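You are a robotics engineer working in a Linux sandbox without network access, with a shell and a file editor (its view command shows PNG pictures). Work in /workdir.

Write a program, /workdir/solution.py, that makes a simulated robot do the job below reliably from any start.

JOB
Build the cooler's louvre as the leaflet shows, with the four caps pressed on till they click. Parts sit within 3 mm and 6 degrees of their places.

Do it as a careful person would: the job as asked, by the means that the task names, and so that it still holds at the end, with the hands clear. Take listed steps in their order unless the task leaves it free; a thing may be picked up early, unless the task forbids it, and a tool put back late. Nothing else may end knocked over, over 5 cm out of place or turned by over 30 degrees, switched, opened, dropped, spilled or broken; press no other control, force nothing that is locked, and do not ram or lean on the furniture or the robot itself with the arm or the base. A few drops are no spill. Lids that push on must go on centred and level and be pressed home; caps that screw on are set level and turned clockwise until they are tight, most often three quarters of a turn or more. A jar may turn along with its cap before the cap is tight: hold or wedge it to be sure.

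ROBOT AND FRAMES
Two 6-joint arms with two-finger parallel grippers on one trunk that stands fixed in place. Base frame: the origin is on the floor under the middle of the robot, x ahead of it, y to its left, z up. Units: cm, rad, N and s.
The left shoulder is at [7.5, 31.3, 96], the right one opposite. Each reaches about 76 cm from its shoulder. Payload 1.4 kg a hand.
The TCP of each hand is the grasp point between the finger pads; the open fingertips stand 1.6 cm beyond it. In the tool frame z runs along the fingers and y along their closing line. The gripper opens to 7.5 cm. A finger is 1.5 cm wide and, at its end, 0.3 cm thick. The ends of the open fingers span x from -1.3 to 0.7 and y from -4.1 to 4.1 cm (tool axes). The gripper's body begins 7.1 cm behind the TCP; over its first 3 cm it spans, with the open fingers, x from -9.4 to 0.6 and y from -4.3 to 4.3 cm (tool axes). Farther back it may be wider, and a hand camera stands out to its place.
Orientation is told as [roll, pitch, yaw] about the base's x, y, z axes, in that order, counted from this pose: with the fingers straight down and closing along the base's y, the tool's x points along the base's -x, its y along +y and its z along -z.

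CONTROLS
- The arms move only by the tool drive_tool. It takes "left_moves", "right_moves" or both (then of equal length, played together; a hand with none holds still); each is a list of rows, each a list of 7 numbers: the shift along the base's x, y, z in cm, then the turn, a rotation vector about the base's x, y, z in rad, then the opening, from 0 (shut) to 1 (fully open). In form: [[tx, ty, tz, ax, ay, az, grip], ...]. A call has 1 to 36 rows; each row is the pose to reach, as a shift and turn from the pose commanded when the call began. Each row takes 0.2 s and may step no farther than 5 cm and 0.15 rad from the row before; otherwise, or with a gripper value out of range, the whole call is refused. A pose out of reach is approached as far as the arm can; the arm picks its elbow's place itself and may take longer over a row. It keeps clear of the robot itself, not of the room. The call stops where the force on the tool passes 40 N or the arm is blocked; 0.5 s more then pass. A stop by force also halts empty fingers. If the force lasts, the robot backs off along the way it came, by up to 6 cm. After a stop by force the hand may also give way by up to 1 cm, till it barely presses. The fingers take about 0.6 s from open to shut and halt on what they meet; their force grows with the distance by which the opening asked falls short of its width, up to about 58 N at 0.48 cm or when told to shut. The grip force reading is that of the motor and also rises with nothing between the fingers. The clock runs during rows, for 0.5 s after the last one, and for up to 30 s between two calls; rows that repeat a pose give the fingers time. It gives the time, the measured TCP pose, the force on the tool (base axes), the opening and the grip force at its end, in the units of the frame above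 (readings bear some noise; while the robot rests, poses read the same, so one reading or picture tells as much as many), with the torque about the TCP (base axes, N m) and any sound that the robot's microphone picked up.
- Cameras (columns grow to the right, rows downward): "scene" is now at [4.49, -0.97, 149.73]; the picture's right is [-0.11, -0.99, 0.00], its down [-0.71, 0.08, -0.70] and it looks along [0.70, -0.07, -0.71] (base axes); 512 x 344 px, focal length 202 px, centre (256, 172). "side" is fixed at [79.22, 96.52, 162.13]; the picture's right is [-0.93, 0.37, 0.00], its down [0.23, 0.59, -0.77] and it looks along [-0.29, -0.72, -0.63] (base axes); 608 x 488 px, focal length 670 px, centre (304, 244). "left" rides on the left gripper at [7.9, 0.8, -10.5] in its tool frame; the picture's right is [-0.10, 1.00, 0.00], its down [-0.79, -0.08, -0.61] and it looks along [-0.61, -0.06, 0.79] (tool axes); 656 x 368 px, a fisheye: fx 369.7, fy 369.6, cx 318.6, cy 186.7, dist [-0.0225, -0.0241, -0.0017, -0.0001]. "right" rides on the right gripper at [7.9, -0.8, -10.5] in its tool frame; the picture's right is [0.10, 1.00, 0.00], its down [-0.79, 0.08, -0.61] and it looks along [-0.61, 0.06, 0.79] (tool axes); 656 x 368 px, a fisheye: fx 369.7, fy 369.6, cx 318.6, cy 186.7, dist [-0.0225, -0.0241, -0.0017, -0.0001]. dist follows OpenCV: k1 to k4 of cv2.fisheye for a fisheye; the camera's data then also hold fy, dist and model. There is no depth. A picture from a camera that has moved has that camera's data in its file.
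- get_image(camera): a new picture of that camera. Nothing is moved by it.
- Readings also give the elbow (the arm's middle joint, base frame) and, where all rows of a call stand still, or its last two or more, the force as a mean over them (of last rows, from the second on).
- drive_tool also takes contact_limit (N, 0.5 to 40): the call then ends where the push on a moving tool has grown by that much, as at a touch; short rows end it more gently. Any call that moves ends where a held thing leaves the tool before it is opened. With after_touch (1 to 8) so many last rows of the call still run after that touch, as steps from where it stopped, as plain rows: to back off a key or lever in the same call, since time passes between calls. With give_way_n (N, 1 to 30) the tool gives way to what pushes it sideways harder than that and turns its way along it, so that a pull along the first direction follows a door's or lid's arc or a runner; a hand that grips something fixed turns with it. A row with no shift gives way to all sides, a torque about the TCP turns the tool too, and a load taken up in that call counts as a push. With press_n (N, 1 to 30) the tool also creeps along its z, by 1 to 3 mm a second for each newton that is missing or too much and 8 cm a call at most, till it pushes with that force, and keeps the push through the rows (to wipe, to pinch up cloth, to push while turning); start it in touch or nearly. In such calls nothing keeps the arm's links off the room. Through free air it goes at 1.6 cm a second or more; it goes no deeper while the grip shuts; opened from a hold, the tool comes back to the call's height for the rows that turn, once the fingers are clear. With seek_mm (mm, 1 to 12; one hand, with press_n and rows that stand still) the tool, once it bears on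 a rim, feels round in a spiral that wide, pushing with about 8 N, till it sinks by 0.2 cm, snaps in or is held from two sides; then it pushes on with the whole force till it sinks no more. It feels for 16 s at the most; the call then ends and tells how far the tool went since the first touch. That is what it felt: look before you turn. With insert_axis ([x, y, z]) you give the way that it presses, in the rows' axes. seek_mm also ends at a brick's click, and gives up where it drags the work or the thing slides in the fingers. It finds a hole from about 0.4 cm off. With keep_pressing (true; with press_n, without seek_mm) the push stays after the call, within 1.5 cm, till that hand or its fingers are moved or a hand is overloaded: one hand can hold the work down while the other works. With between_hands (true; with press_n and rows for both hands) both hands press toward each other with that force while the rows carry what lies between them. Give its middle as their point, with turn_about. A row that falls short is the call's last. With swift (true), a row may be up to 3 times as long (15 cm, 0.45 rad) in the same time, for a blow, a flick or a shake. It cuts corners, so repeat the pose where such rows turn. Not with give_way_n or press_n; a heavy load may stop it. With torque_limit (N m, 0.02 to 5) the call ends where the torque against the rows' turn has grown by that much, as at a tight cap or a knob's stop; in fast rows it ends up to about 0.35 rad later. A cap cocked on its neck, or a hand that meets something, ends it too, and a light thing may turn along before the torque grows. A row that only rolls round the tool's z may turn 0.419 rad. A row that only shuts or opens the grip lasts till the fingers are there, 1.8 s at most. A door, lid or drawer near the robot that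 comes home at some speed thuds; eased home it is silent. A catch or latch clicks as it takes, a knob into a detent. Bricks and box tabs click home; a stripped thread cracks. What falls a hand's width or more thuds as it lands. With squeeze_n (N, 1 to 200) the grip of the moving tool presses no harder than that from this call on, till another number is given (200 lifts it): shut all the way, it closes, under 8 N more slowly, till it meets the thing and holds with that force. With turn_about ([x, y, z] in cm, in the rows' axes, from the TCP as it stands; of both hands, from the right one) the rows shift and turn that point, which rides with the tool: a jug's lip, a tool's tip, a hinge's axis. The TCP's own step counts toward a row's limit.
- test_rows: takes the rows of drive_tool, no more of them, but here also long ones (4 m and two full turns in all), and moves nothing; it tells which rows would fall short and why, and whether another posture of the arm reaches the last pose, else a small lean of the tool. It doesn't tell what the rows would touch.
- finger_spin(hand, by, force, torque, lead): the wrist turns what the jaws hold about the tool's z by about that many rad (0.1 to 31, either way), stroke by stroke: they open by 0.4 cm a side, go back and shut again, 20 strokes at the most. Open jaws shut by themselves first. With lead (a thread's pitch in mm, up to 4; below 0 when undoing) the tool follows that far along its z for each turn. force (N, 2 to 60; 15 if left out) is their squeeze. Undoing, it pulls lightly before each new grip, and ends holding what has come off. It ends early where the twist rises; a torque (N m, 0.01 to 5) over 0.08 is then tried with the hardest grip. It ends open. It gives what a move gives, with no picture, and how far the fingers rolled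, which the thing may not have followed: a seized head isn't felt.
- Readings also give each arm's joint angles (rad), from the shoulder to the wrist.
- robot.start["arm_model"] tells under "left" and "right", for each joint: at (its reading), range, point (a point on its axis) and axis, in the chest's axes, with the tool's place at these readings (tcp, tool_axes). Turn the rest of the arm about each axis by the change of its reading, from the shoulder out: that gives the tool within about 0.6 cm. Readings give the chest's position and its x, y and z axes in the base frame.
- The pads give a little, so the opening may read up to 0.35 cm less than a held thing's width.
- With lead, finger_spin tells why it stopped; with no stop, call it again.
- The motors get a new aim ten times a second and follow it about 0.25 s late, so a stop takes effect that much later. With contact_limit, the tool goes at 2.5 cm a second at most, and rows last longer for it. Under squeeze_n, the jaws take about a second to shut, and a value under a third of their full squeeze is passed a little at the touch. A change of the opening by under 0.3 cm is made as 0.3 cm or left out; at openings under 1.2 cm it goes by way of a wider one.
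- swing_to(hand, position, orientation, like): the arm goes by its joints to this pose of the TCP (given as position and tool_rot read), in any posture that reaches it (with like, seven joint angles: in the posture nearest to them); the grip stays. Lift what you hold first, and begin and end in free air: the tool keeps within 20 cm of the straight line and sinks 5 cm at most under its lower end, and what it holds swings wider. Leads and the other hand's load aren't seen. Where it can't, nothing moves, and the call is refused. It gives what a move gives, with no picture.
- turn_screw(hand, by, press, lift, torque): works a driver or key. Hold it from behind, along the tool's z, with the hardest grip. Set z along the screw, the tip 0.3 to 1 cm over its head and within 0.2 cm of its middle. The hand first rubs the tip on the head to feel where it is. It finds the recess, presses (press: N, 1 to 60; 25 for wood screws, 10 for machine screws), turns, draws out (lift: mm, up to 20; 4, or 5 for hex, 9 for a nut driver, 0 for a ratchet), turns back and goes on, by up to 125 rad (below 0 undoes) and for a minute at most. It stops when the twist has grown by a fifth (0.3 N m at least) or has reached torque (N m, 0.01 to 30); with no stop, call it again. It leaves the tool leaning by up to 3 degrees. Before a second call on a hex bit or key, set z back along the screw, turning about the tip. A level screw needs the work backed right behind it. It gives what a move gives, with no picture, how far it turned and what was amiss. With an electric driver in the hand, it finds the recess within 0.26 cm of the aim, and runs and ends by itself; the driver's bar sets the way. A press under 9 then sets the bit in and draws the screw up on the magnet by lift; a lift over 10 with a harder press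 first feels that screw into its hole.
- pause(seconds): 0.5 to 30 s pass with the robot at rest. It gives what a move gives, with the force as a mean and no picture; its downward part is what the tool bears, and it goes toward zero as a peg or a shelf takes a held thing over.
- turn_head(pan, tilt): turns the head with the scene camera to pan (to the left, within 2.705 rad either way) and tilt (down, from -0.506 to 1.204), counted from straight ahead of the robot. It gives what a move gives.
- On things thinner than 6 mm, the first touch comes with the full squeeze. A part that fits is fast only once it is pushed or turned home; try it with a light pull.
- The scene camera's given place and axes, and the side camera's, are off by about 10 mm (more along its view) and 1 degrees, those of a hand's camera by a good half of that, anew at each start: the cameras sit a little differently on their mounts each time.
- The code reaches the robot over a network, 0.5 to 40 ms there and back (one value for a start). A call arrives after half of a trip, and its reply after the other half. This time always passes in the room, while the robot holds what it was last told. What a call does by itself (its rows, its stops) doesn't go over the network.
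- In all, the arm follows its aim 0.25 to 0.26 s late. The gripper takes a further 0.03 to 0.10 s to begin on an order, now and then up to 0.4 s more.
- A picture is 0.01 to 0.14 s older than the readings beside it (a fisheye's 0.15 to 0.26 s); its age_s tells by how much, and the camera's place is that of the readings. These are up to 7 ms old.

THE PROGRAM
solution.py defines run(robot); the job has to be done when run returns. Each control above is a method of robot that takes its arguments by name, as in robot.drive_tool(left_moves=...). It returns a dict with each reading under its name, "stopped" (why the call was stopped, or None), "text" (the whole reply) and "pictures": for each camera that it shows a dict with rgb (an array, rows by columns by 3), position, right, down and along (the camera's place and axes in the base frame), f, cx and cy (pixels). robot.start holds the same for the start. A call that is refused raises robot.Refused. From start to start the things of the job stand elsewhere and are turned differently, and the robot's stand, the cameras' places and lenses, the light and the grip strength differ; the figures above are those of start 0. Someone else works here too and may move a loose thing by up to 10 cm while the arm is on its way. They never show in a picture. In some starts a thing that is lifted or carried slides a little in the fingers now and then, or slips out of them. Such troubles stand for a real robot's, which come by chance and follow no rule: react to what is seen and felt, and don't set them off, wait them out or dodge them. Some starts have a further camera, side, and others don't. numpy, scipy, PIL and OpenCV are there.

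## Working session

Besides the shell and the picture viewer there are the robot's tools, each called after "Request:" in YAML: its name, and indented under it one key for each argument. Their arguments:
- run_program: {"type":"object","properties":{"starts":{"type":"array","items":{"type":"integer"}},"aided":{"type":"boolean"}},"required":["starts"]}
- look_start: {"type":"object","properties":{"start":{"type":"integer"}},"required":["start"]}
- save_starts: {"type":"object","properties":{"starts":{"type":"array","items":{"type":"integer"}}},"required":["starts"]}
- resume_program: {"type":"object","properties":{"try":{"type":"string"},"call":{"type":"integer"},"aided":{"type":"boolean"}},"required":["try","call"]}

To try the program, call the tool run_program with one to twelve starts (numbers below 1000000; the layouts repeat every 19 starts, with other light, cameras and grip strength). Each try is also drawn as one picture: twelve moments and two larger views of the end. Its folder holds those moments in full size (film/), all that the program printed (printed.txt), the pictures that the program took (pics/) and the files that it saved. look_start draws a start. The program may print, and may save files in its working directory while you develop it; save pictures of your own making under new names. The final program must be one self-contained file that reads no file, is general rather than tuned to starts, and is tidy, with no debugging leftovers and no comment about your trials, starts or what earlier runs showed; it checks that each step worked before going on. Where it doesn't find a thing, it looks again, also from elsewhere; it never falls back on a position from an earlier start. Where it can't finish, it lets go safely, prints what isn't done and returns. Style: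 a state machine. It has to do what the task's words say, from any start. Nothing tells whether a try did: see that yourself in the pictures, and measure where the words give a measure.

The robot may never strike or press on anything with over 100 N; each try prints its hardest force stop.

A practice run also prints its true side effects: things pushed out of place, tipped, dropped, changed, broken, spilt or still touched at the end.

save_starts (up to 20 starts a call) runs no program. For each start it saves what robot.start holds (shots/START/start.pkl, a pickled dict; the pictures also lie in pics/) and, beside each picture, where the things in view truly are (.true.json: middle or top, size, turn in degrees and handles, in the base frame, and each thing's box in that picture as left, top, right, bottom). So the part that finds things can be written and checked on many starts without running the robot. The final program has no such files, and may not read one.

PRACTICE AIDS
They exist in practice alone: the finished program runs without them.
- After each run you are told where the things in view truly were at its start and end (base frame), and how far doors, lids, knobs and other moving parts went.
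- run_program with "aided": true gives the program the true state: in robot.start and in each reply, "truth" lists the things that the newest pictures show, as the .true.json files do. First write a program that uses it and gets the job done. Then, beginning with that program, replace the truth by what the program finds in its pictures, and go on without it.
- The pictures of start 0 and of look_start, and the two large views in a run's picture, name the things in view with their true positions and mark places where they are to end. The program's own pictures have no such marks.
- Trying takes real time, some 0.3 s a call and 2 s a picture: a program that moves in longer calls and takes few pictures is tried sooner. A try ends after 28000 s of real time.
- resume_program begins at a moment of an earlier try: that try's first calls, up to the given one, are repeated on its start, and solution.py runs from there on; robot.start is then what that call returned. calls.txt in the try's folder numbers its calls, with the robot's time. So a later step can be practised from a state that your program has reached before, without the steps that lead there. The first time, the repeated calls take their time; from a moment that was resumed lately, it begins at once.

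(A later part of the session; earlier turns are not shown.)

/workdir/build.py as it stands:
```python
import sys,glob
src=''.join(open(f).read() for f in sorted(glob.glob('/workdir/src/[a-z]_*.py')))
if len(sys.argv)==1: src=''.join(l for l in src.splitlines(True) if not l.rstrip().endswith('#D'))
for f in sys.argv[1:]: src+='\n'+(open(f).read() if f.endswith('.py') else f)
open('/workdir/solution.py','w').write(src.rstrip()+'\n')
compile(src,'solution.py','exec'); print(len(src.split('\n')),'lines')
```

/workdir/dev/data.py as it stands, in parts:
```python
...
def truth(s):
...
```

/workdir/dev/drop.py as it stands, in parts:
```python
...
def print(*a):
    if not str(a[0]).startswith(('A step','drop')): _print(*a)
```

```bash
cd /workdir && cat src/k_skills.py
```

```text
# ---------------------------------------------------------------- skills

LOOKOUTS = [(-20, 42, 102, 25), (-5, 27, 99, 0), (15, 44, 102, 27), (28, 34, 103, 12)]
MORE_LOOKOUTS = [(45, 30, 99, 0), (28, 51, 94, 24), (-5, 50, 95, 20), (-40, 34, 103, 12)]
SQUEEZE, LIFT = 30, 4.0


def travel(world, hand, T, opening=None):
    """Takes a hand to T round what is in its way; the other arm makes room if need be."""
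    via, other = [], world.other(hand)
    if hand.joints_for(T)[1] < -1.5:
        raise Trouble(f"the {hand.side} hand can't reach its place")
    if world.bench:
        width = hand.width if hand.load else max(hand.width, opening or 0)
        via, short = route(world, hand, T, width)
        near = arms_apart(hand, hand.joints_for(T)[0][None], width, other, other.joints)[0] < 6
        if (near or short > 0.5) and not other.load and not other.parked:
            park(world, other)
            via, short = route(world, hand, T, width)
        if short > 0.3: note("route short", hand.side, short)  #D
    if gap(hand.T, T) > 12:
        hand.residual = np.eye(4)
    hand.parked = False
    hand.settle(T, via, opening)


def park(world, hand):
    if not hand.parked:
        hand.parked = True
        hand.settle(lookout(hand, *PARKING), route(world, hand, lookout(hand, *PARKING), hand.width)[0])
        hand.residual = np.eye(4)
        if gap(hand.read, hand.aim) > 1.0:          # in free air, the arm is where it was told to be
            hand.aim, hand.lag = hand.read, np.zeros(6)


def look(world, hands, loose, wide=1.0):
    seen = Observation(world, [hand.view() for hand in hands], loose, wide=wide)
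    note_look(seen)  #D
    return seen


def watch(world, hand, points, work=None):
    """Takes a hand to where it sees the points well; False if there is no such place."""
    place = watching_pose(world, hand, points, work)
    if place is not None and np.abs(change(hand.T, place)).max() > 1e-6:
        travel(world, hand, place, FULL)
    return place is not None


def locate(world, hands, thing):
    """Looks where exactly a thing lies; what it stands in has gone along with it. False if it is not seen."""
    before = thing.T
    for sigma in (np.sqrt(AT_REST.reshape(2, 3) ** 2 @ before[:3, :3] ** 2).ravel(), ASKEW):
        seen = look(world, hands, {thing: sigma})
        if seen.shows(thing):
            break
    else:
        return False
    seen.adopt()
    if thing.kind is VANE and not thing.fallen:         # seen edge on, its lean can't be told
        thing.T = thing.T @ pose(PIN * EZ, about(1, np.arcsin(thing.T[2, 0]))) @ pose(-PIN * EZ)
    for other in world.things:
        if other is not thing and isinstance(thing.place, Thing) and thing.place in (other, other.place):
            other.T = shifted(other.T, (thing.T - before)[:3, 3] * [1, 1, 0])
    return True


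def eyes_on(world, hand, thing):
    """Takes both hands to where they see a thing well; gives those that do."""
    points = apply(thing.T, thing.kind.sight_points)
    return [h for h in (hand, world.other(hand)) if watch(world, h, points)] or [hand]


def find_fallen(world, views, kind, count):
    """Up to count lost things of a kind, however they lie. The likeliest are looked at from near by, to tell which side is up."""
    def plainest(pairs):
        return sorted(pairs, key=lambda pair: -pair[0])

    middle, found, visited = kind.shape.core.mean(0), [], []
    rolls = [pose(middle, turn(kind.axis * k * np.pi / 2)) @ pose(-middle) for k in range(4)]
    fits = [fit_fallen(world, best_views(world, views, kind, T, 3), kind, T) for T in fallen_guesses(world, views, kind)]
    for quality, thing in plainest(fits):
        if quality > 0.6 and len(visited) < 3 and len(found) < count and plausible(world, thing, visited, 0.1):
            near = [hand.view() for hand in eyes_on(world, world.hands[0], thing)]
            anchor(world, near)
            near += best_views(world, views, kind, thing.T, 2)
            quality, thing = plainest(fit_fallen(world, near, kind, thing.T @ roll) for roll in rolls)[0]
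            note("FALLEN", kind.name, thing.T[:3, 3], thing.T[2, :3], quality)  #D
            visited.append(thing)
            found += [thing] * int(quality > 0.65)
    return found


def take(world, move):
    """Grips a thing where it is seen to be, and lifts it."""
    hand, thing, grip, handling = move.hand, move.thing, move.grip, HANDLING[move.thing.kind]

    def grasp(rise):
        return thing.T @ grip.T @ pose(rise * grip.way)

    def off(rise):
        shift, angles = np.split(change(hand.T, grasp(rise)), 2)
        return np.r_[np.maximum(np.abs(shift @ thing.T[:3, :3]) - handling.slack * thing.kind.axis, 0), np.abs(angles)]

    thing.T = thing.T @ move.taken
    blind = thing.misses or thing.kind is CAP and hidden(world, hand, grasp(handling.above), thing)
    if blind and not locate(world, eyes_on(world, hand, thing), thing):
        raise Lost(thing, "is not where it was")
    travel(world, hand, grasp(handling.above + 2.5), grip.opening)
    for attempt in range(7):
        seen = not (blind and thing.kind is CAP and hidden(world, hand, hand.T, thing)) and locate(world, [hand], thing)
        if not (seen or attempt):
            if not blind:
                raise Trouble(f"the {thing.kind.name} does not show under the hand")
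            look(world, [hand], {}, 0.4).adopt()
        miss = off(handling.above) / (1 + attempt / 4)
        note("take", hand.side, thing.kind.name, change(hand.T, grasp(handling.above)))  #D
        if miss[:2].max() < 0.12 and miss[2] < 0.35 and miss[3:].max() < 0.02:
            hand.slide(grasp(-grip.dip))
            note("down", change(hand.T, grasp(0)), hand.force)  #D
            if np.linalg.norm(off(0)[:3]) < 0.45 + 0.05 * attempt:
                break
            hand.slide(grasp(handling.above + 1), 0.8)
        hand.home(grasp(handling.above), np.zeros((1, 3)), 0.08, 1.0)
    else:
        raise Trouble(f"the fingers can't get at the {thing.kind.name}")
    hand.grip(0.0, squeeze_n=SQUEEZE)
    note("shut", hand.width, hand.reply[hand.side + "_grip_force"], change(hand.T, grasp(0)))  #D
    if not grip.width - min(0.45, 0.7 * grip.width) < hand.width < grip.opening - 0.35:
        hand.grip(grip.opening)
        hand.slide(grasp(handling.above + 2), 0.8)
        if thing.misses and thing.kind in (STRIP, LINK_BAR):
            raise Lost(thing, "does not lie as it seemed to")
        raise Trouble(f"the fingers missed the {thing.kind.name}")
    move.origin = Place(thing.kind, thing.T)
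    thing.held_by(hand)
    thing.place, hand.clicked = None, False
    centre(thing, grip)
    hand.slide(shifted(hand.T, LIFT * EZ), 0.8)


def centre(thing, grip):
    """Reckons with the fingers' having brought the thing between them into line."""
    middle, askew = thing.kind.hull.mean(0), np.zeros(3)
    if grip.flat:
        askew = np.cross(thing.grip[:3, 0], unit(thing.grip[:3, 0] * EY))
    elif thing.kind is CAP and thing.hand.width < grip.width + 0.05:
        askew = np.cross(thing.grip[:3, 2], unit(thing.grip[:3, 2] * [1, 0, 1]))
    thing.grip = thing.grip @ pose(middle, turn(askew @ thing.grip[:3, :3])) @ pose(-middle)
    thing.grip = shifted(thing.grip, -EY * apply(thing.grip, middle)[1])


def check_hold(move):
    if move.hand.width < move.grip.width - min(0.6, 0.7 * move.grip.width):
        raise Lost(move.thing, "slipped out of the fingers")


def behold(world, hands, move):
    """Finds how a held thing sits in the fingers, and where. If it shows poorly, it may have slid or turned there."""
    thing, sigma, sliding = move.thing, IN_HAND, 4
    check_hold(move)
    if move.grip.flat:
        centre(thing, move.grip)
        sigma, sliding = BLADE_IN_HAND, [1, 4, 4, 4, 1, 1]
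    elif thing.kind is CAP:
        sigma, sliding = CAP_IN_HAND, [4, 4, 4, 1, 1, 1]
    seen = look(world, hands, {thing: sigma})
    quality = seen.seen(thing)[0] * seen.shows(thing)
    if quality < 0.72:
        again = Observation(world, seen.views, {thing: sigma * sliding if quality or move.grip.flat else 4 * IN_HAND}, wide=1.5)
        in_view = min(again.seen(thing)[1] / max(seen.seen(thing)[1], 1), 1)
        if again.seen(thing)[0] * again.shows(thing) * in_view > quality + 0.13:
            note("WIDE", quality, again.seen(thing)[0], step_of(inv(seen.pose(thing)) @ again.pose(thing)))  #D
            seen = again
    if not seen.shows(thing): note("NOT SHOWN")  #D
    seen.adopt([thing] if seen.shows(thing) else [])


def misses(thing, T):
    marks = HANDLING[thing.kind].marks
    return apply(thing.T, marks) - apply(T, marks)


def putting(world, move, place):
    """The cost of putting a held thing at a place, as it sits in the fingers, and the pose that it is to have there."""
    grip = copy.copy(move.grip)
    grip.T = inv(move.thing.grip)
    (cost, turned), (_, planned) = (stance(world, move.hand, place.kind, place.T, g, [], place) for g in (grip, move.grip))
    return cost, place.T @ (turned if np.isfinite(cost) else planned)


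def bring(world, move):
    """Carries a held thing over its place, with the other hand watching; gives its goal and the hands that see it."""
    hand, thing, handling = move.hand, move.thing, HANDLING[move.thing.kind]
    goal, hands, watcher = putting(world, move, move.place)[1], [hand], world.other(hand)
    work = np.array([shifted(goal, rise * EZ) @ inv(thing.grip) for rise in (handling.entry, 0, 4.2, 7)])
    travel(world, hand, work[2])
    if watch(world, watcher, apply(goal, thing.kind.sight_points) + handling.entry * EZ, work):
        hands.append(watcher)
    behold(world, hands, move)
    return goal, hands


def sweep(world, move, stroke):
    """Pushes a cap along its lane with the end of the held strip, and looks after each stage whether it came along."""
    hand, strip, cap, along = move.hand, move.thing, stroke.cap, stroke.lane[:3, 0]

    def strip_at(ahead, rise=0.0):
        return pose(cap.T[:3, 3] + ahead * along + rise * EZ, stroke.lane[:3, :3]) @ stroke.plough

    def go(ahead, rise=0.0):
        return hand.follow(strip_at(ahead, rise) @ inv(strip.grip))

    def sees_cap(doubt):
        check_hold(move)
        seen = look(world, hands, {strip: IN_HAND, cap: AT_REST * [doubt, doubt, 1, 1, 1, 1]}, 1.5)
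        seen.adopt([thing for thing in (strip, cap) if seen.shows(thing)])
        cap.T = world.resting(CAP, cap.T[:3, 3], 0.0)
        note("sweep cap", apply(inv(stroke.lane), cap.T[:3, 3]), seen.shows(cap), "tip", apply(inv(stroke.lane) @ strip.T @ inv(stroke.plough), np.zeros(3)), seen.shows(strip), hand.force)  #D
        return seen.shows(cap)

    lag, hands, watcher = hand.lag, [hand], world.other(hand)
    strips = np.array([strip_at(ahead, rise) for rise in (0, LIFT) for ahead in (-RUN_IN, stroke.length)])
    travel(world, hand, strips[2] @ inv(strip.grip))
    points = np.vstack([apply(stroke.lane, grid(np.linspace(0, stroke.length, 4), SIDES, [0.3, 1.5])),
                        *(apply(T, STRIP.shape.core[::3]) for T in strips[:2])])
    if watch(world, watcher, points[points[:, 2] < world.table + 7], strips @ inv(strip.grip)):
        hands.append(watcher)
    for rise in (1.5, 0.0):
        sees_cap(1)
        go(-RUN_IN, rise)
    sees_cap(1)
    for _ in range(int(stroke.length / 2.5) + 2):
        ahead = min(stroke.length - (cap.T - stroke.lane)[:3, 3] @ along, 2.5)
        if ahead < 0.4 or not go(ahead):
            break
        cap.T = expected = shifted(cap.T, ahead * along)
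        if sees_cap(2.5) and gap(cap.T, expected) > 1.0:
            break
    hand.follow(shifted(hand.T, 0.3 * EZ - 0.6 * along))
    hand.lag = lag
    hand.slide(shifted(hand.T, LIFT * EZ), 0.8)
    if not (sees_cap(1) or watcher not in hands or hidden(world, watcher, watcher.T, cap) or sees_cap(4)):
        raise Lost(cap, "is not where it was swept to")


def line_up(world, hands, move, T):
    """Brings a held thing to T, from above, by looking and correcting."""
    thing, handling = move.thing, HANDLING[move.thing.kind]
    tolerance = handling.tolerance if move.place.seat else 0.2
    for attempt in range(4):
        move.hand.home(T @ inv(thing.grip), apply(thing.grip, handling.marks), tolerance, handling.drop)
        behold(world, hands, move)
        miss = np.abs(misses(thing, T)).max(0)
        note("line", thing.kind.name, step_of(inv(T) @ thing.T), thing.hand.force)  #D
        if miss[:2].max() < tolerance * (1.5 + attempt / 3) and miss[2] < 0.25:
            return
    if miss[:2].max() > 0.4 + 4 * tolerance:
        raise Trouble(f"the {thing.kind.name} can't be lined up with its place")


def coax(thing, T):
    """Draws a thing that is held up toward its place, keeping up the light push; True once it sinks."""
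    hand, height = thing.hand, misses(thing, T)[:, 2].max()
    for _ in range(8):
        hand.play([shifted(hand.aim, -0.12 * unit(misses(thing, T).mean(0) * [1, 1, 0]))] * 2)
        if misses(thing, T)[:, 2].max() < height - 0.25:
            note("COAXED", _, step_of(inv(T) @ thing.T))  #D
            return True
    return False


def lower(thing, T, coaxing):
    """Lowers a held thing in short steps, to T or till it is held up."""
    height = thing.T[2, 3] - T[2, 3]
    while height > 0:
        height = max(0.0, height - 0.95)
        thing.hand.slide(shifted(T, height * EZ) @ inv(thing.grip), 0.25)
        note("lower", height, step_of(inv(T) @ thing.T), thing.hand.force)  #D
        if misses(thing, T)[:, 2].max() > height + 0.4:
            if not (coaxing and coax(thing, T)):
                break
            height, coaxing = thing.T[2, 3] - T[2, 3], False


def set_in(world, hands, move, goal):
    """Lowers a held thing into its place, trying again wherever it is held up."""
    thing, handling = move.thing, HANDLING[move.thing.kind]
    release = shifted(goal, (move.grip.release if move.place.seat else -0.15) * EZ)
    for attempt in range(10):
        turned = np.linalg.norm(turn_of((thing.grip @ move.grip.T)[:3, :3]))
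        if move.place.seat and turned > 0.22 and np.isinf(putting(world, move, move.place)[0]):
            raise Trouble(f"the {thing.kind.name} has turned in the fingers")
        aside = 0.03 * max(attempt - 2, 0) * np.array([np.cos(2.4 * attempt), np.sin(2.4 * attempt), 0])
        line_up(world, hands, move, shifted(goal, handling.entry * EZ + aside))
        lower(thing, shifted(release, aside), move.place.seat)
        behold(world, hands, move)
        miss = np.abs(misses(thing, release)).max(0)
        note("IN" if miss.max() < 0.42 else "HELD UP", step_of(inv(goal) @ thing.T), thing.hand.force)  #D
        if miss.max() < (0.42 if move.place.seat else 1.2):
            return
    raise Trouble(f"the {thing.kind.name} does not go in")


def press_home(hand):
    """Presses down harder and harder till there is a click, then eases off the same way."""
    force = 0
    while force < 40 and not hand.clicked:
        force += 5
        hand.press(5)
        note("press", force, hand.T[:3, 3], hand.force, hand.reply.get("heard"))  #D
    hand.press(min(4 - force, 0))
    note("eased", hand.T[:3, 3], hand.force, hand.reply.get("heard"))  #D


def let_go(move):
    hand, thing = move.hand, move.thing
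    thing.held_by(None)
    hand.grip(max(hand.width, move.grip.width) + 1.2)
    hand.slide(hand.T @ pose((HANDLING[thing.kind].above + 2.5) * move.grip.way), 0.8)


def put_down(world, move):
    """Lowers a held thing straight down till something bears it, and lets go."""
    thing = move.thing
    lower(thing, shifted(thing.T, (world.table - apply(thing.T, thing.kind.hull)[:, 2].min()) * EZ), False)
    let_go(move)


def examine(world, hand, cap):
    """Finds how a cap lies that may have toppled, from close by and from several sides."""
    scores = np.zeros(len(CAP_STANCES))
    cap.T = world.resting(CAP, apply(cap.T, 0.8 * EZ), 0.0)
    tools = poses(cap.T[:3, 3] - WATCH_TURNS @ [-0.5, 0, 6.0], WATCH_TURNS)
    joints, room = hand.joints_for(tools)
    tools = tools[(room > 1.0) & (np.abs(joints[:, 4:]) < [0.6, 1.6]).all(1)]
    tools = tools[clearance(world, tools, hand_balls(hand, 5.0)) > 2.0]
    lines = unit(apply(tools, hand.mount[None, :3, 3])[:, 0] - cap.T[:3, 3])
    for n in {np.argmax(lines @ (side + EZ)) for side in turns(5)[:len(tools), :3, 0]}:
        travel(world, hand, tools[n], 5.0)
        seen = look(world, [hand], {cap: AT_REST})
        if seen.shows(cap):
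            seen.adopt()
            seen.views[0].tool = hand.T
            scores += [cap_likeness(seen.views[0], cap.T @ turned) for turned in CAP_STANCES]
            note("examine", lines[n], 100 * scores[:2], 100 * scores[2:].max(), scores[2:].argmax() * 6, 100 * np.roll(scores[2:], 30)[scores[2:].argmax()])  #D
    if not scores.any():
        raise Lost(cap, "is not where it was put")
    cap.T, cap.fallen = world.resting(CAP, cap.T[:3, 3], 0.0) @ CAP_STANCES[np.argmax(scores)], np.argmax(scores) > 0


def check_place(world, hands, thing, goal, tolerance):
    """Looks whether a thing that was let go sits at its goal; in doubt, again from other places."""
    def sits():
        rests = HANDLING[thing.kind].marks + (PIN * EZ if thing.kind is VANE else 0)
        note("LEFT", thing.kind.name, step_of(inv(goal) @ thing.T))  #D
        return (np.abs(apply(thing.T, rests) - apply(goal, rests)) < tolerance).all()

    thing.T = goal
    seen = look(world, hands, {thing: LET_GO})
    if seen.shows(thing):
        seen.adopt()
        if sits():
            return True
    if not locate(world, eyes_on(world, hands[0], thing), thing):
        raise Lost(thing, "is not where it was put")
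    return sits()
```

```bash
cd /workdir && grep -h "eased" runs/0{24,25,27,28,29,31,37,40,53}_start*/notes.txt | awk '{print $NF}' | sort | uniq -c; grep -l "pop" runs/0{2,3,4,5}*/notes.txt; grep -B4 -A3 "pop" runs/0{24,25,27,28,29,31,37,40,46}_start*/notes.txt | cut -c1-150 | head -60; grep -n -A22 "def press" src/g_hand.py; grep -n -B3 -A6 "clicked" src/g_hand.py; awk -F'[][]' '$2>=633 && $2<=665' runs/053_start208/notes.txt | cut -c1-200 | head -30
```

```text
    211 None
      2 pop
runs/053_start208/notes.txt
247:    def press(self, force):
248-        """Asks each joint for as much more as it gives under that downward force (N)."""
249-        joints = inverse(self.side, self.aim)[0]
250-        more = jacobian(self.side, self.joints)[:, 2] * -force / 100 / STIFFNESS
251-        count = int(abs(force) / 2.5) + 1
252-        return self.play(forward(self.side, joints + np.outer(np.minimum(np.arange(1, count + 3) / count, 1), more)))
253-
254-    def slide(self, T, pace=0.5, opening=None):
255-        """Goes to T in a straight line."""
256-        start = self.aim
257-        step = change(start, forward(self.side, self._aim_for(T)))
258-        count = int(max(np.linalg.norm(step[:3]), 30 * np.linalg.norm(step[3:])) / pace) + 1
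259-        return self.play([changed(start, step * min(1, k / count)) for k in range(1, count + 2)], opening)
260-
261-    def follow(self, T):
262-        """Goes straight to T in short steps, each allowing for the lag that the last one left; False if it is held up."""
263-        start, step = self.T, change(self.T, T)
264-        count = int(np.linalg.norm(step[:3]) / 0.7) + 1
265-        for k in range(1, count + 1):
266-            if not self.slide(changed(start, step * k / count), 0.3) or gap(self.read, self.aim) > 2.5:
267-                return False
268-            self.lag = change(self.read, self.aim)
269-        return True
113-
114-class Hand:
115-    """T is the tool's true pose as best known; aim is the pose that the robot was last told;
116:    clicked: whether the last catch that was heard took, rather than let go."""
117-
118-    def __init__(self, robot, side, model):
119-        self.robot, self.side, self.model = robot, side, model
120-        self.residual, self.lag = np.eye(4), np.zeros(6)
121:        self.opening, self.load, self.parked, self.clicked = FULL, None, False, False
122-        self.take(robot.start)
123-        self.aim = self.read
124-        data = robot.start["pictures"][side]
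125-        axes = Rotation.from_matrix(np.transpose([data["right"], data["down"], data["along"]])).as_matrix()
126-        self.mount = inv(self.read) @ pose(data["position"], axes)
127-        self.first_view = View(self, data)
--
136-        self.width = float(reading("width"))
137-        self.force = reading("mean force" if f"{self.side}_mean force" in reply else "wrist_force")  #D
138-        for sound in re.findall("snap|click|pop", str(reply.get("heard"))):
139:            self.clicked = sound != "pop"
140-
141-    # ------------------------------------------------------------ readings against truth
142-
143-    def pose_at(self, joints):
144-        return self.model.pose_at(self.side, joints)
145-
[633]   look r:F0.75/75 L0.55/73 t0.11/100 c0.00 x [-0.2   0.59 -0.36  0.07  0.05  0.  ]
[634]   look r:F0.73/75 L0.58/73 t0.13/100 c0.00 x [-0.21  0.6  -0.36  0.18 -0.19 -0.03]
[634] TROUBLE the cap does not show under the hand
[634] STATE back_off
[636] STATE choose
[636] MOVE cap right 1.19 lean 0 tilt 40.00 [ 65.78 -38.26] [ 62.88 -24.75] True
[636] STATE take
[640]   look r:F0.78/168 L0.57/516 t0.14/99 l:F0.79/106 L0.73/1002 t0.10/87 c0.00 x [-0.23  0.47 -0.32 -0.   -0.   -0.01  0.08 -0.15  0.03]
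[642]   look r:F0.77/168 L0.57/517 t0.12/99 l:F0.79/106 L0.71/1002 t0.10/87 c0.00 x [-0.22  0.48 -0.33  0.01 -0.   -0.01  0.1  -0.14  0.1 ]
[642] TROUBLE the cap is not where it was
[642] STATE back_off
[644] STATE choose
[644] STATE search
[662]   try cap [57.2  61.2  74.46] 1.00 [58.06 60.75 74.3 ] 0.31 237 0.36
[662]   try cap [53.6  61.6  74.46] 1.00 [56.64 59.42 74.5 ] 0.32 238 0.35
[662]   try cap [60.4  63.6  74.46] 1.00 [58.61 60.98 74.02] 0.34 232 0.37
[662]   try cap [72.8  12.   74.46] 1.00 [74.88 10.77 74.56] 0.51 249 0.51
[662]   try cap [62.8  66.   74.46] 1.00 [63.23 66.38 74.6 ] 0.20 229 0.22
[662]   try cap [72.8  -7.2  74.46] 1.00 [72.71 -7.13 74.24] 0.50 225 0.50
[662]   try cap [37.6  48.   74.46] 1.00 [37.37 47.87 74.28] 0.31 170 0.46
[662]   try cap [36.8  40.4  74.46] 1.00 [36.92 40.27 74.29] 0.31 169 0.45
[662]   try cap [ 65.6  -28.    74.46] 1.00 [ 67.82 -29.68  74.39] 0.94 244 1.23
[662]   try cap [71.2  -5.6  74.46] 1.00 [68.78 -4.14 74.34] 0.85 26 0.85
[662]   try cap [ 55.6  -28.8   74.46] 1.00 [ 54.95 -26.23  74.37] 0.74 92 0.75
[662]   try cap [ 64.   -29.6   74.46] 1.00 [ 67.72 -29.72  74.44] 0.94 244 1.23
[662]   try cap [ 59.6  -29.2   74.46] 1.00 [ 61.76 -26.84  74.54] 0.55 153 0.55
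[662]   try cap [ 56.8  -28.    74.46] 1.00 [ 56.47 -26.17  74.46] 0.60 121 0.61
[662]   try cap [ 64.8  -28.8   74.46] 1.00 [ 67.77 -29.7   74.41] 0.94 244 1.23
[662]   try cap [ 60.8  -28.4   74.46] 1.00 [ 61.98 -24.7   74.53] 0.39 78 0.56
[662]   try cap [73.2   6.4  74.46] 1.00 [73.27  6.21 74.41] 0.36 237 0.36
```

```bash
cd /workdir && python3 build.py && cp solution.py keep/sol_final2.py && md5sum solution.py && awk 'length>130' solution.py | wc -l; grep -n "note(\|#D\|open(" solution.py; grep -n -B3 -A3 '"orange": ' solution.py
```

```text
2615 lines
acc9010fffc34ff3382a5bd6ef1647d0  solution.py
0
285-            blueness, redder = ramp(warm, -0.2, -0.45), red - green - (wood_red - wood_green)
286-            self._likeness = {
287-                "blue": blueness,
288:                "orange": ramp(warm - wood_warm + 2 * redder, 0.25, 0.6) * ramp(red - wood_red, -0.5, -0.2),
289-                "white": plain * ramp(green - wood_green, 0.0, 0.35),
290-                "cream": ramp(warm, 1.1 * wood_warm, 0.6 * wood_warm) * ramp(green - wood_green, 0.0, 0.3),
291-                "grey": plain * ramp(green - wood_green, 0.65, 0.4),
```

Request:
run_program:
  starts: [209,210,211,212,213,214,215,216]

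```text
start 209: the program ran to its end; ended at 1452 s after 657 calls; force stops 0; side effects: none; picture: runs/054_start209/film.png
truly, at the start (base frame, cm): vane middle [46.5, 36.9, 76.0], turned -62.0 degrees; vane middle [47.8, 34.4, 76.0], turned -62.0 degrees; vane middle [49.1, 31.9, 76.0], turned -62.0 degrees; vane middle [50.4, 29.5, 76.0], turned -62.0 degrees; vane middle [51.7, 27.0, 76.0], turned -62.0 degrees; vane middle [53.0, 24.5, 76.0], turned -62.0 degrees; vane middle [54.3, 22.0, 76.0], turned -62.0 degrees; vane middle [55.6, 19.6, 76.0], turned -62.0 degrees; link bar middle [40.4, -37.5, 75.8], turned 104.0 degrees; keeper strip middle [53.1, -31.7, 75.4], turned -98.0 degrees; keeper strip middle [58.5, -32.5, 75.4], turned -98.0 degrees; press cap middle [71.9, -31.8, 74.5], turned -5.0 degrees; press cap middle [44.6, -13.8, 74.5], turned -159.0 degrees; strip rest middle [55.8, -32.1, 74.3], turned -98.0 degrees; vane stand middle [51.1, 28.2, 74.4], turned -62.0 degrees
truly, at the end (base frame, cm): vane middle [55.8, -11.9, 76.8], turned -92.0 degrees; vane middle [55.9, -9.1, 76.8], turned -92.0 degrees; vane middle [56.0, -6.3, 76.8], turned -92.0 degrees; vane middle [56.1, -3.5, 76.8], turned -92.0 degrees; vane middle [56.3, -0.7, 76.8], turned -92.0 degrees; vane middle [56.4, 2.0, 76.8], turned -92.0 degrees; vane middle [56.5, 4.9, 76.8], turned -92.0 degrees; vane middle [56.6, 7.7, 76.8], turned -92.0 degrees; link bar middle [56.2, -2.1, 78.2], turned 88.0 degrees; keeper strip middle [48.8, -1.8, 78.8], turned -92.0 degrees; keeper strip middle [63.6, -2.5, 78.8], turned -92.0 degrees; press cap middle [48.3, -14.1, 80.1], turned 10.0 degrees; press cap middle [64.2, 9.8, 80.1], turned -168.0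 degrees; press cap middle [63.3, -14.6, 80.1], turned 94.0 degrees; press cap middle [49.2, 10.3, 80.1], turned -147.0 degrees; vane stand middle [50.6, 28.9, 74.4], turned -61.0 degrees
The louvre is built.

start 210: the program ran to its end; ended at 1410 s after 513 calls; force stops 0; side effects: none; picture: runs/054_start210/film.png
truly, at the start (base frame, cm): vane middle [45.8, 55.8, 76.9], turned -88.0 degrees; vane middle [45.9, 53.0, 76.9], turned -88.0 degrees; vane middle [46.0, 50.2, 76.9], turned -88.0 degrees; vane middle [46.1, 47.4, 76.9], turned -88.0 degrees; vane middle [46.2, 44.6, 76.9], turned -88.0 degrees; vane middle [46.3, 41.9, 76.9], turned -88.0 degrees; vane middle [46.4, 39.1, 76.9], turned -88.0 degrees; vane middle [46.5, 36.3, 76.9], turned -88.0 degrees; link bar middle [44.0, -16.2, 76.7], turned -107.0 degrees; keeper strip middle [56.6, -23.9, 76.3], turned -76.0 degrees; keeper strip middle [61.9, -22.6, 76.3], turned -76.0 degrees; press cap middle [37.3, -19.5, 75.4], turned -93.0 degrees; press cap middle [74.3, -11.1, 75.4], turned -155.0 degrees; press cap middle [69.4, -29.4, 75.4], turned -170.0 degrees; vane stand middle [46.1, 46.0, 75.4], turned -88.0 degrees; strip rest middle [59.3, -23.2, 75.2], turned -76.0 degrees
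truly, at the end (base frame, cm): vane middle [51.4, 21.4, 77.7], turned -85.0 degrees; vane middle [51.6, 18.6, 77.7], turned -85.0 degrees; vane middle [51.9, 15.8, 77.7], turned -85.0 degrees; vane middle [52.1, 13.0, 77.7], turned -85.0 degrees; vane middle [52.4, 10.2, 77.7], turned -85.0 degrees; vane middle [52.6, 7.4, 77.7], turned -85.0 degrees; vane middle [52.9, 4.6, 77.7], turned -85.0 degrees; vane middle [53.1, 1.8, 77.7], turned -85.0 degrees; link bar middle [52.3, 11.5, 79.1], turned -85.0 degrees; keeper strip middle [44.8, 10.8, 79.7], turned -85.0 degrees; keeper strip middle [59.8, 12.2, 79.7], turned -86.0 degrees; press cap middle [58.8, 24.3, 81.0], turned -35.0 degrees; press cap middle [43.9, 23.1, 81.0], turned -111.0 degrees; press cap middle [60.8, 0.0, 81.0], turned -146.0 degrees; press cap middle [65.0, -0.5, 75.4], turned 86.0 degrees; vane stand middle [46.1, 45.2, 75.4], turned -87.0 degrees
No cap that a hand can bring to its seat was found.
Not done: 1 x cap

start 211: the program ran to its end; ended at 1208 s after 536 calls; force stops 0; side effects: none; picture: runs/054_start211/film.png
truly, at the start (base frame, cm): vane middle [55.1, 33.2, 75.7], turned -82.0 degrees; vane middle [55.5, 30.5, 75.7], turned -82.0 degrees; vane middle [55.9, 27.7, 75.7], turned -82.0 degrees; vane middle [56.3, 24.9, 75.7], turned -82.0 degrees; vane middle [56.7, 22.1, 75.7], turned -82.0 degrees; vane middle [57.1, 19.4, 75.7], turned -82.0 degrees; vane middle [57.5, 16.6, 75.7], turned -82.0 degrees; vane middle [57.9, 13.8, 75.7], turned -82.0 degrees; link bar middle [44.1, -29.8, 75.5], turned -96.0 degrees; keeper strip middle [54.7, -40.9, 75.1], turned -90.0 degrees; keeper strip middle [60.1, -40.9, 75.1], turned -90.0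 degrees; press cap middle [74.2, -23.7, 74.2], turned -151.0 degrees; press cap middle [49.4, -31.0, 74.2], turned -56.0 degrees; press cap middle [69.7, -19.2, 74.2], turned 19.0 degrees; strip rest middle [57.4, -40.9, 74.0], turned -90.0 degrees; vane stand middle [56.5, 23.5, 74.1], turned -82.0 degrees
truly, at the end (base frame, cm): vane middle [55.6, -15.3, 76.5], turned -94.0 degrees; vane middle [55.9, -12.5, 76.5], turned -94.0 degrees; vane middle [56.1, -9.7, 76.5], turned -94.0 degrees; vane middle [56.4, -6.9, 76.5], turned -95.0 degrees; vane middle [56.6, -4.1, 76.5], turned -94.0 degrees; vane middle [56.8, -1.3, 76.5], turned -94.0 degrees; vane middle [57.1, 1.5, 76.5], turned -94.0 degrees; vane middle [57.3, 4.3, 76.5], turned -94.0 degrees; link bar middle [56.5, -5.5, 77.9], turned -95.0 degrees; keeper strip middle [49.0, -4.8, 78.5], turned 85.0 degrees; keeper strip middle [63.9, -6.2, 78.5], turned -95.0 degrees; press cap middle [50.1, 7.3, 79.8], turned -99.0 degrees; press cap middle [48.1, -17.0, 79.8], turned -68.0 degrees; press cap middle [63.0, -18.3, 79.8], turned -50.0 degrees; press cap middle [65.0, 6.1, 79.8], turned 69.0 degrees; strip rest middle [57.4, -40.9, 74.0], turned -90.0 degrees
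The louvre is built.

start 212: the program ran to its end; ended at 1695 s after 784 calls; force stops 0; side effects: none; picture: runs/054_start212/film.png
truly, at the start (base frame, cm): vane middle [58.4, 26.7, 76.4], turned -127.0 degrees; vane middle [56.8, 24.4, 76.4], turned -127.0 degrees; vane middle [55.1, 22.2, 76.4], turned -127.0 degrees; vane middle [53.4, 19.9, 76.4], turned -127.0 degrees; vane middle [51.8, 17.7, 76.4], turned -127.0 degrees; vane middle [50.1, 15.4, 76.4], turned -127.0 degrees; vane middle [48.4, 13.2, 76.4], turned -127.0 degrees; vane middle [46.8, 10.9, 76.4], turned -127.0 degrees; link bar middle [40.6, -56.8, 76.2], turned 70.0 degrees; keeper strip middle [51.1, -47.7, 75.8], turned -104.0 degrees; keeper strip middle [56.3, -49.0, 75.8], turned -104.0 degrees; press cap middle [45.7, -36.4, 74.9], turned -20.0 degrees; press cap middle [40.4, -13.2, 74.9], turned 58.0 degrees; press cap middle [36.2, -43.5, 74.9], turned -163.0 degrees; press cap middle [64.0, -39.3, 74.9], turned 88.0 degrees; louvre frame middle [55.1, -16.4, 77.7], turned -97.0 degrees
truly, at the end (base frame, cm): vane middle [56.1, -6.7, 77.1], turned -97.0 degrees; vane middle [55.8, -9.5, 77.1], turned -97.0 degrees; vane middle [55.4, -12.2, 77.1], turned -97.0 degrees; vane middle [55.1, -15.0, 77.1], turned -97.0 degrees; vane middle [54.8, -17.8, 77.1], turned -97.0 degrees; vane middle [54.4, -20.6, 77.1], turned -97.0 degrees; vane middle [54.1, -23.3, 77.1], turned -97.0 degrees; vane middle [53.7, -26.1, 77.1], turned -97.0 degrees; link bar middle [54.9, -16.4, 78.5], turned 83.0 degrees; keeper strip middle [47.6, -15.5, 79.2], turned 83.0 degrees; keeper strip middle [62.5, -17.4, 79.2], turned -97.0 degrees; press cap middle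 [61.0, -29.4, 80.5], turned -11.0 degrees; press cap middle [46.1, -27.6, 80.5], turned 21.0 degrees; press cap middle [49.0, -3.4, 80.5], turned -115.0 degrees; press cap middle [63.9, -5.2, 80.5], turned 110.0 degrees; strip rest middle [53.7, -48.4, 74.7], turned -104.0 degrees
The louvre is built.

start 213: the program ran to its end; ended at 1233 s after 529 calls; force stops 0; side effects: none; picture: runs/054_start213/film.png
truly, at the start (base frame, cm): vane middle [54.0, 42.9, 76.4], turned -96.0 degrees; vane middle [53.7, 40.1, 76.4], turned -96.0 degrees; vane middle [53.4, 37.3, 76.4], turned -96.0 degrees; vane middle [53.1, 34.5, 76.4], turned -96.0 degrees; vane middle [52.8, 31.8, 76.4], turned -96.0 degrees; vane middle [52.5, 29.0, 76.4], turned -96.0 degrees; vane middle [52.2, 26.2, 76.4], turned -96.0 degrees; vane middle [51.9, 23.4, 76.4], turned -96.0 degrees; link bar middle [38.7, -22.0, 76.2], turned 67.0 degrees; keeper strip middle [47.8, -30.6, 75.8], turned -86.0 degrees; keeper strip middle [53.2, -30.1, 75.8], turned -86.0 degrees; press cap middle [54.7, -13.1, 74.9], turned 155.0 degrees; press cap middle [37.7, -8.9, 74.9], turned 115.0 degrees; press cap middle [62.6, -30.5, 74.9], turned 71.0 degrees; strip rest middle [50.5, -30.4, 74.7], turned -86.0 degrees; vane stand middle [53.0, 33.1, 74.9], turned -96.0 degrees
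truly, at the end (base frame, cm): vane middle [54.1, 13.7, 77.2], turned -92.0 degrees; vane middle [53.9, 10.9, 77.2], turned -92.0 degrees; vane middle [53.8, 8.1, 77.2], turned -93.0 degrees; vane middle [53.7, 5.3, 77.2], turned -93.0 degrees; vane middle [53.5, 2.5, 77.2], turned -93.0 degrees; vane middle [53.4, -0.3, 77.2], turned -93.0 degrees; vane middle [53.2, -3.1, 77.2], turned -93.0 degrees; vane middle [53.1, -5.9, 77.2], turned -92.0 degrees; link bar middle [53.7, 3.9, 78.6], turned 87.0 degrees; keeper strip middle [46.1, 4.3, 79.2], turned 88.0 degrees; keeper strip middle [61.0, 3.5, 79.2], turned -93.0 degrees; press cap middle [61.6, 15.7, 80.5], turned 145.0 degrees; press cap middle [45.6, -8.0, 80.5], turned 103.0 degrees; press cap middle [46.7, 16.4, 80.5], turned 117.0 degrees; press cap middle [60.5, -8.6, 80.5], turned 89.0 degrees; strip rest middle [50.5, -30.4, 74.7], turned -86.0 degrees
A step failed: the cap does not show under the hand.
A step failed: the cap is not where it was.
The louvre is built.

start 214: the program ran to its end; ended at 1109 s after 524 calls; force stops 0; side effects: none; picture: runs/054_start214/film.png
truly, at the start (base frame, cm): vane middle [27.6, 31.3, 75.4], turned -47.0 degrees; vane middle [29.5, 29.2, 75.4], turned -47.0 degrees; vane middle [31.5, 27.2, 75.4], turned -47.0 degrees; vane middle [33.4, 25.2, 75.4], turned -47.0 degrees; vane middle [35.3, 23.1, 75.4], turned -47.0 degrees; vane middle [37.2, 21.1, 75.4], turned -47.0 degrees; vane middle [39.2, 19.1, 75.4], turned -47.0 degrees; vane middle [41.1, 17.0, 75.4], turned -47.0 degrees; link bar middle [58.7, -39.9, 75.2], turned -47.0 degrees; keeper strip middle [64.9, -30.6, 74.8], turned -47.0 degrees; keeper strip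 middle [68.8, -27.0, 74.8], turned -47.0 degrees; press cap middle [60.2, -47.8, 73.9], turned 130.0 degrees; press cap middle [74.8, -25.1, 73.9], turned -94.0 degrees; press cap middle [53.2, -40.4, 73.9], turned 78.0 degrees; press cap middle [39.9, -27.1, 73.9], turned -2.0 degrees; vane stand middle [34.4, 24.2, 73.8], turned -47.0 degrees
truly, at the end (base frame, cm): vane middle [39.7, 1.3, 76.2], turned -50.0 degrees; vane middle [41.5, -0.8, 76.2], turned -50.0 degrees; vane middle [43.3, -3.0, 76.2], turned -51.0 degrees; vane middle [45.0, -5.2, 76.2], turned -51.0 degrees; vane middle [46.8, -7.3, 76.2], turned -51.0 degrees; vane middle [48.6, -9.5, 76.2], turned -51.0 degrees; vane middle [50.3, -11.7, 76.2], turned -50.0 degrees; vane middle [52.1, -13.8, 76.2], turned -51.0 degrees; link bar middle [46.0, -6.2, 77.6], turned -51.0 degrees; keeper strip middle [51.7, -1.5, 78.2], turned -51.0 degrees; keeper strip middle [40.1, -10.9, 78.2], turned -51.0 degrees; press cap middle [59.5, -10.9, 79.5], turned 178.0 degrees; press cap middle [47.9, -20.4, 79.5], turned -81.0 degrees; press cap middle [32.4, -1.5, 79.5], turned 132.0 degrees; press cap middle [44.1, 8.0, 79.5], turned 36.0 degrees; vane stand middle [34.5, 23.9, 73.8], turned -46.0 degrees
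The louvre is built.

start 215: the program ran to its end; ended at 1418 s after 639 calls; force stops 0; side effects: none; picture: runs/054_start215/film.png
truly, at the start (base frame, cm): vane middle [54.4, 38.4, 76.0], turned -89.0 degrees; vane middle [54.5, 35.6, 76.0], turned -89.0 degrees; vane middle [54.5, 32.8, 76.0], turned -89.0 degrees; vane middle [54.6, 30.0, 76.0], turned -89.0 degrees; vane middle [54.6, 27.2, 76.0], turned -89.0 degrees; vane middle [54.7, 24.4, 76.0], turned -89.0 degrees; vane middle [54.7, 21.6, 76.0], turned -89.0 degrees; vane middle [54.8, 18.8, 76.0], turned -89.0 degrees; link bar middle [43.3, -45.7, 75.8], turned -96.0 degrees; keeper strip middle [56.5, -38.1, 75.4], turned -74.0 degrees; keeper strip middle [61.7, -36.6, 75.4], turned -74.0 degrees; press cap middle [78.2, -32.8, 74.5], turned -69.0 degrees; press cap middle [45.0, -24.0, 74.5], turned 11.0 degrees; press cap middle [68.2, -52.6, 74.5], turned 122.0 degrees; strip rest middle [59.1, -37.4, 74.3], turned -74.0 degrees; vane stand middle [54.6, 28.6, 74.5], turned -89.0 degrees
truly, at the end (base frame, cm): vane middle [55.6, 0.5, 76.8], turned -87.0 degrees; vane middle [55.9, -5.1, 76.8], turned -87.0 degrees; vane middle [56.4, -13.5, 76.8], turned -87.0 degrees; vane middle [56.2, -10.6, 76.8], turned -87.0 degrees; vane middle [56.1, -7.9, 76.8], turned -87.0 degrees; vane middle [55.8, -2.2, 76.8], turned -87.0 degrees; vane middle [55.5, 3.3, 76.8], turned -87.0 degrees; vane middle [55.3, 6.1, 76.8], turned -87.0 degrees; link bar middle [55.9, -3.6, 78.2], turned -87.0 degrees; keeper strip middle [63.4, -3.2, 78.8], turned -87.0 degrees; keeper strip middle [48.4, -4.1, 78.8], turned 93.0 degrees; press cap middle [64.0, -15.4, 80.1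], turned 136.0 degrees; press cap middle [47.8, 8.2, 80.1], turned -23.0 degrees; press cap middle [62.8, 9.0, 80.1], turned 48.0 degrees; press cap middle [49.1, -16.2, 80.1], turned 150.0 degrees; vane stand middle [54.6, 28.5, 74.5], turned -89.0 degrees
The louvre is built.

start 216: the program ran to its end; ended at 1504 s after 578 calls; force stops 0; side effects: none; picture: runs/054_start216/film.png
truly, at the start (base frame, cm): vane middle [56.7, 39.5, 77.3], turned -98.0 degrees; vane middle [56.3, 36.7, 77.3], turned -98.0 degrees; vane middle [56.0, 34.0, 77.3], turned -98.0 degrees; vane middle [55.6, 31.2, 77.3], turned -98.0 degrees; vane middle [55.2, 28.4, 77.3], turned -98.0 degrees; vane middle [54.8, 25.7, 77.3], turned -98.0 degrees; vane middle [54.4, 22.9, 77.3], turned -98.0 degrees; vane middle [54.0, 20.1, 77.3], turned -98.0 degrees; link bar middle [41.2, -32.6, 77.1], turned -97.0 degrees; keeper strip middle [49.8, -36.6, 76.7], turned -71.0 degrees; keeper strip middle [54.9, -34.8, 76.7], turned -71.0 degrees; press cap middle [68.9, -35.4, 75.8], turned -121.0 degrees; press cap middle [61.3, -51.8, 75.8], turned 52.0 degrees; press cap middle [78.4, -43.4, 75.8], turned -166.0 degrees; strip rest middle [52.3, -35.7, 75.6], turned -71.0 degrees; vane stand middle [55.4, 29.8, 75.7], turned -98.0 degrees
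truly, at the end (base frame, cm): vane middle [57.6, 7.0, 78.0], turned -92.0 degrees; vane middle [57.5, 4.2, 78.0], turned -92.0 degrees; vane middle [57.4, 1.4, 78.0], turned -92.0 degrees; vane middle [57.3, -1.4, 78.0], turned -92.0 degrees; vane middle [57.2, -4.3, 78.0], turned -92.0 degrees; vane middle [57.1, -9.8, 78.0], turned -92.0 degrees; vane middle [57.0, -12.6, 78.0], turned -92.0 degrees; vane middle [57.2, -7.0, 78.0], turned -92.0 degrees; link bar middle [57.3, -2.9, 79.4], turned -92.0 degrees; keeper strip middle [64.8, -3.0, 80.1], turned -92.0 degrees; keeper strip middle [49.8, -2.7, 80.1], turned 88.0 degrees; press cap middle [65.2, 9.1, 81.4], turned -41.0 degrees; press cap middle [50.2, 9.6, 81.4], turned 120.0 degrees; press cap middle [49.5, -14.8, 81.4], turned -129.0 degrees; strip rest middle [52.3, -35.7, 75.6], turned -71.0 degrees; vane stand middle [55.3, 30.1, 75.7], turned -98.0 degrees
No cap that a hand can bring to its seat was found.
Not done: 1 x cap
```

```bash
cd /workdir; for s in 210 216; do ls runs/054_start$s/pics/*.png | xargs -n1 basename | head -34 | tr '\n' ' '; echo; done; python3 - <<'E'
import sys; sys.path.insert(0,'dev')
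from data import *
for s in (1,7):
    t=truth(s); print(s,[c['centre'] for c in t['press cap']],t['louvre frame'][0]['centre'],t['louvre frame'][0]['yaw'],{k:v[0]['centre'] for k,v in t.items() if 'leaf' in k})
E
for r in runs/0*_start*/notes.txt; do s=$(echo $r | sed 's/.*start//;s/\/.*//'); if [ $((s%19)) = 1 -o $((s%19)) = 7 ]; then echo $r $(grep "found" $r | head -3 | tail -1 | cut -c1-220); fi; done | tail -18
```

```text
000_left.png 000_right.png 000_scene.png 000_side.png 002_left.png 005_left.png 007_left.png 010_left.png 014_right.png 016_right.png 019_right.png 021_right.png 026_right.png 028_right.png 037_right.png 038_left.png 044_right.png 045_left.png 049_right.png 050_left.png 060_right.png 061_left.png 066_right.png 067_left.png 070_right.png 071_left.png 075_right.png 076_left.png 081_right.png 082_left.png 085_right.png 086_left.png 095_right.png 096_left.png 
000_left.png 000_right.png 000_scene.png 000_side.png 002_left.png 005_left.png 007_left.png 010_left.png 014_right.png 016_right.png 019_right.png 021_right.png 026_left.png 028_left.png 031_left.png 036_right.png 038_right.png 041_right.png 046_right.png 052_right.png 060_right.png 061_left.png 067_right.png 068_left.png 072_right.png 073_left.png 082_right.png 083_left.png 089_right.png 090_left.png 095_right.png 096_left.png 099_right.png 100_left.png 
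1 [[37.3, -19.5, 75.4], [74.3, -11.1, 75.4], [69.4, -29.4, 75.4], [64.8, 1.6, 75.4]] [52.5, 11.5, 78.3] -85.0 {'louvre leaflet': [79.9, 23.8, 87.9]}
7 [[68.9, -35.5, 75.8], [61.3, -51.8, 75.8], [78.4, -43.4, 75.8]] [57.5, -2.8, 78.6] -92.0 {}
runs/022_start102/notes.txt [46] found [8, 2, 1, 3] [ 65.28 -36.14]q0.96/254 c0.95 [ 74.53 -44.57]q0.95/244 c0.91 [ 56.99 -52.24]q0.88/240 c0.76
runs/022_start96/notes.txt [18] found [8, 2, 1, 4] [ 72.36 -28.21]q0.95/245 c0.98 [ 39.53 -19.84]q0.93/172 c0.97 [76.16 -9.64]q0.92/247 c0.95 [66.08 2.61]q0.85/158 c0.97
runs/023_start121/notes.txt [32] found [8, 2, 1, 4] [ 65.24 -36. ]q0.96/246 c0.94 [ 74.31 -44.33]q0.96/245 c0.94 [ 56.96 -52.06]q0.93/223 c0.98 [ 65.11 -14.03]q0.77/278 c1.00
runs/024_start115/notes.txt [18] found [8, 2, 1, 4] [ 39.56 -19.91]q0.90/166 c0.95 [ 72.63 -28.25]q0.91/248 c0.92 [76.38 -9.64]q0.91/249 c0.90 [66.04 2.59]q0.78/156 c0.84
runs/025_start140/notes.txt [457] found [8, 1, 1, 4] [ 65.09 -36.11]q0.97/247 c0.98 [ 68.16 -39.88]q0.96/239 c0.95 [ 56.72 -52.14]q0.89/234 c0.77 [ 64.16 -22.2 ]q0.85/269 c1.00
runs/026_start140/notes.txt [32] found [8, 2, 1, 4] [ 65.09 -36.03]q0.97/252 c0.98 [ 74.15 -44.36]q0.95/237 c0.95 [ 56.87 -52.12]q0.88/235 c0.77 [ 65.02 -14.03]q0.83/261 c1.00
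runs/027_start153/notes.txt [18] found [8, 2, 1, 4] [ 72.54 -28.41]q0.94/245 c0.99 [76.08 -9.76]q0.93/238 c0.95 [ 39.46 -19.88]q0.91/171 c0.99 [65.96 2.49]q0.84/155 c0.95
runs/027_start159/notes.txt [32] found [8, 2, 1, 4] [ 65.3 -36.08]q0.96/245 c0.92 [ 74.35 -44.42]q0.96/241 c0.88 [ 56.99 -52.1 ]q0.89/201 c0.92 [ 65.14 -14.13]q0.79/278 c0.95
runs/031_start172/notes.txt [18] found [8, 2, 1, 4] [ 72.56 -28.22]q0.95/251 c0.95 [76.56 -9.58]q0.94/246 c0.96 [ 39.67 -19.89]q0.90/169 c0.88 [66.1 2.57]q0.85/148 c0.86
runs/031_start178/notes.txt [61] found [8, 2, 1, 4] [ 74.23 -44.4 ]q0.97/247 c0.96 [ 65.09 -36.04]q0.96/244 c0.99 [ 56.88 -52.11]q0.85/240 c0.83 [ 64.76 -14.68]q0.80/127 c0.98
runs/032_start1/notes.txt [18] found [8, 2, 1, 4] [ 72.46 -28.25]q0.95/243 c0.96 [76.17 -9.68]q0.94/241 c0.89 [ 39.47 -19.9 ]q0.92/173 c0.92 [65.93 2.56]q0.83/151 c0.88
runs/035_start7/notes.txt [69] found [8, 2, 1, 4] [ 65.3 -36.11]q0.94/253 c0.97 [ 74.38 -44.49]q0.94/243 c0.92 [ 57.13 -52.24]q0.79/235 c0.73 [ 65.21 -14.07]q0.78/279 c0.98
runs/036_start7/notes.txt [64] found [8, 2, 1, 4] [ 65.41 -36.21]q0.94/251 c0.97 [ 74.49 -44.59]q0.94/243 c0.93 [ 57.19 -52.31]q0.83/234 c0.69 [ 65.25 -14.22]q0.79/283 c0.98
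runs/037_start178/notes.txt [277] found [8, 2, 1, 4] [ 65.36 -35.95]q0.96/245 c0.98 [ 68.2 -39.97]q0.96/242 c0.95 [ 57.06 -51.99]q0.85/239 c0.81 [ 64.95 -20.8 ]q0.81/188 c1.00
runs/037_start191/notes.txt [346] found [8, 2, 1, 4] [ 72.56 -28.15]q0.93/247 c0.96 [ 71.97 -11.47]q0.93/247 c0.92 [ 39.5 -19.81]q0.88/170 c0.82 [66.59 -2.87]q0.80/123 c0.85
runs/040_start191/notes.txt [18] found [8, 2, 1, 4] [ 72.41 -28.27]q0.95/246 c0.95 [76.3 -9.68]q0.93/245 c0.94 [ 39.45 -19.82]q0.88/170 c0.82 [65.56 2.79]q0.77/93 c0.94
runs/040_start197/notes.txt [32] found [8, 2, 1, 4] [ 65.2 -36.11]q0.95/246 c0.95 [ 74.27 -44.51]q0.95/244 c0.88 [ 56.91 -52.2 ]q0.86/234 c0.71 [ 65.1 -14.17]q0.83/279 c0.99
runs/053_start1014/notes.txt [32] found [8, 2, 1, 4] [ 65.11 -36. ]q0.97/247 c0.96 [ 74.24 -44.37]q0.96/241 c0.96 [ 56.96 -52.15]q0.94/227 c0.97 [ 65.07 -14.08]q0.84/256 c1.00xargs: basename: terminated by signal 13
xargs: basename: terminated by signal 13
```

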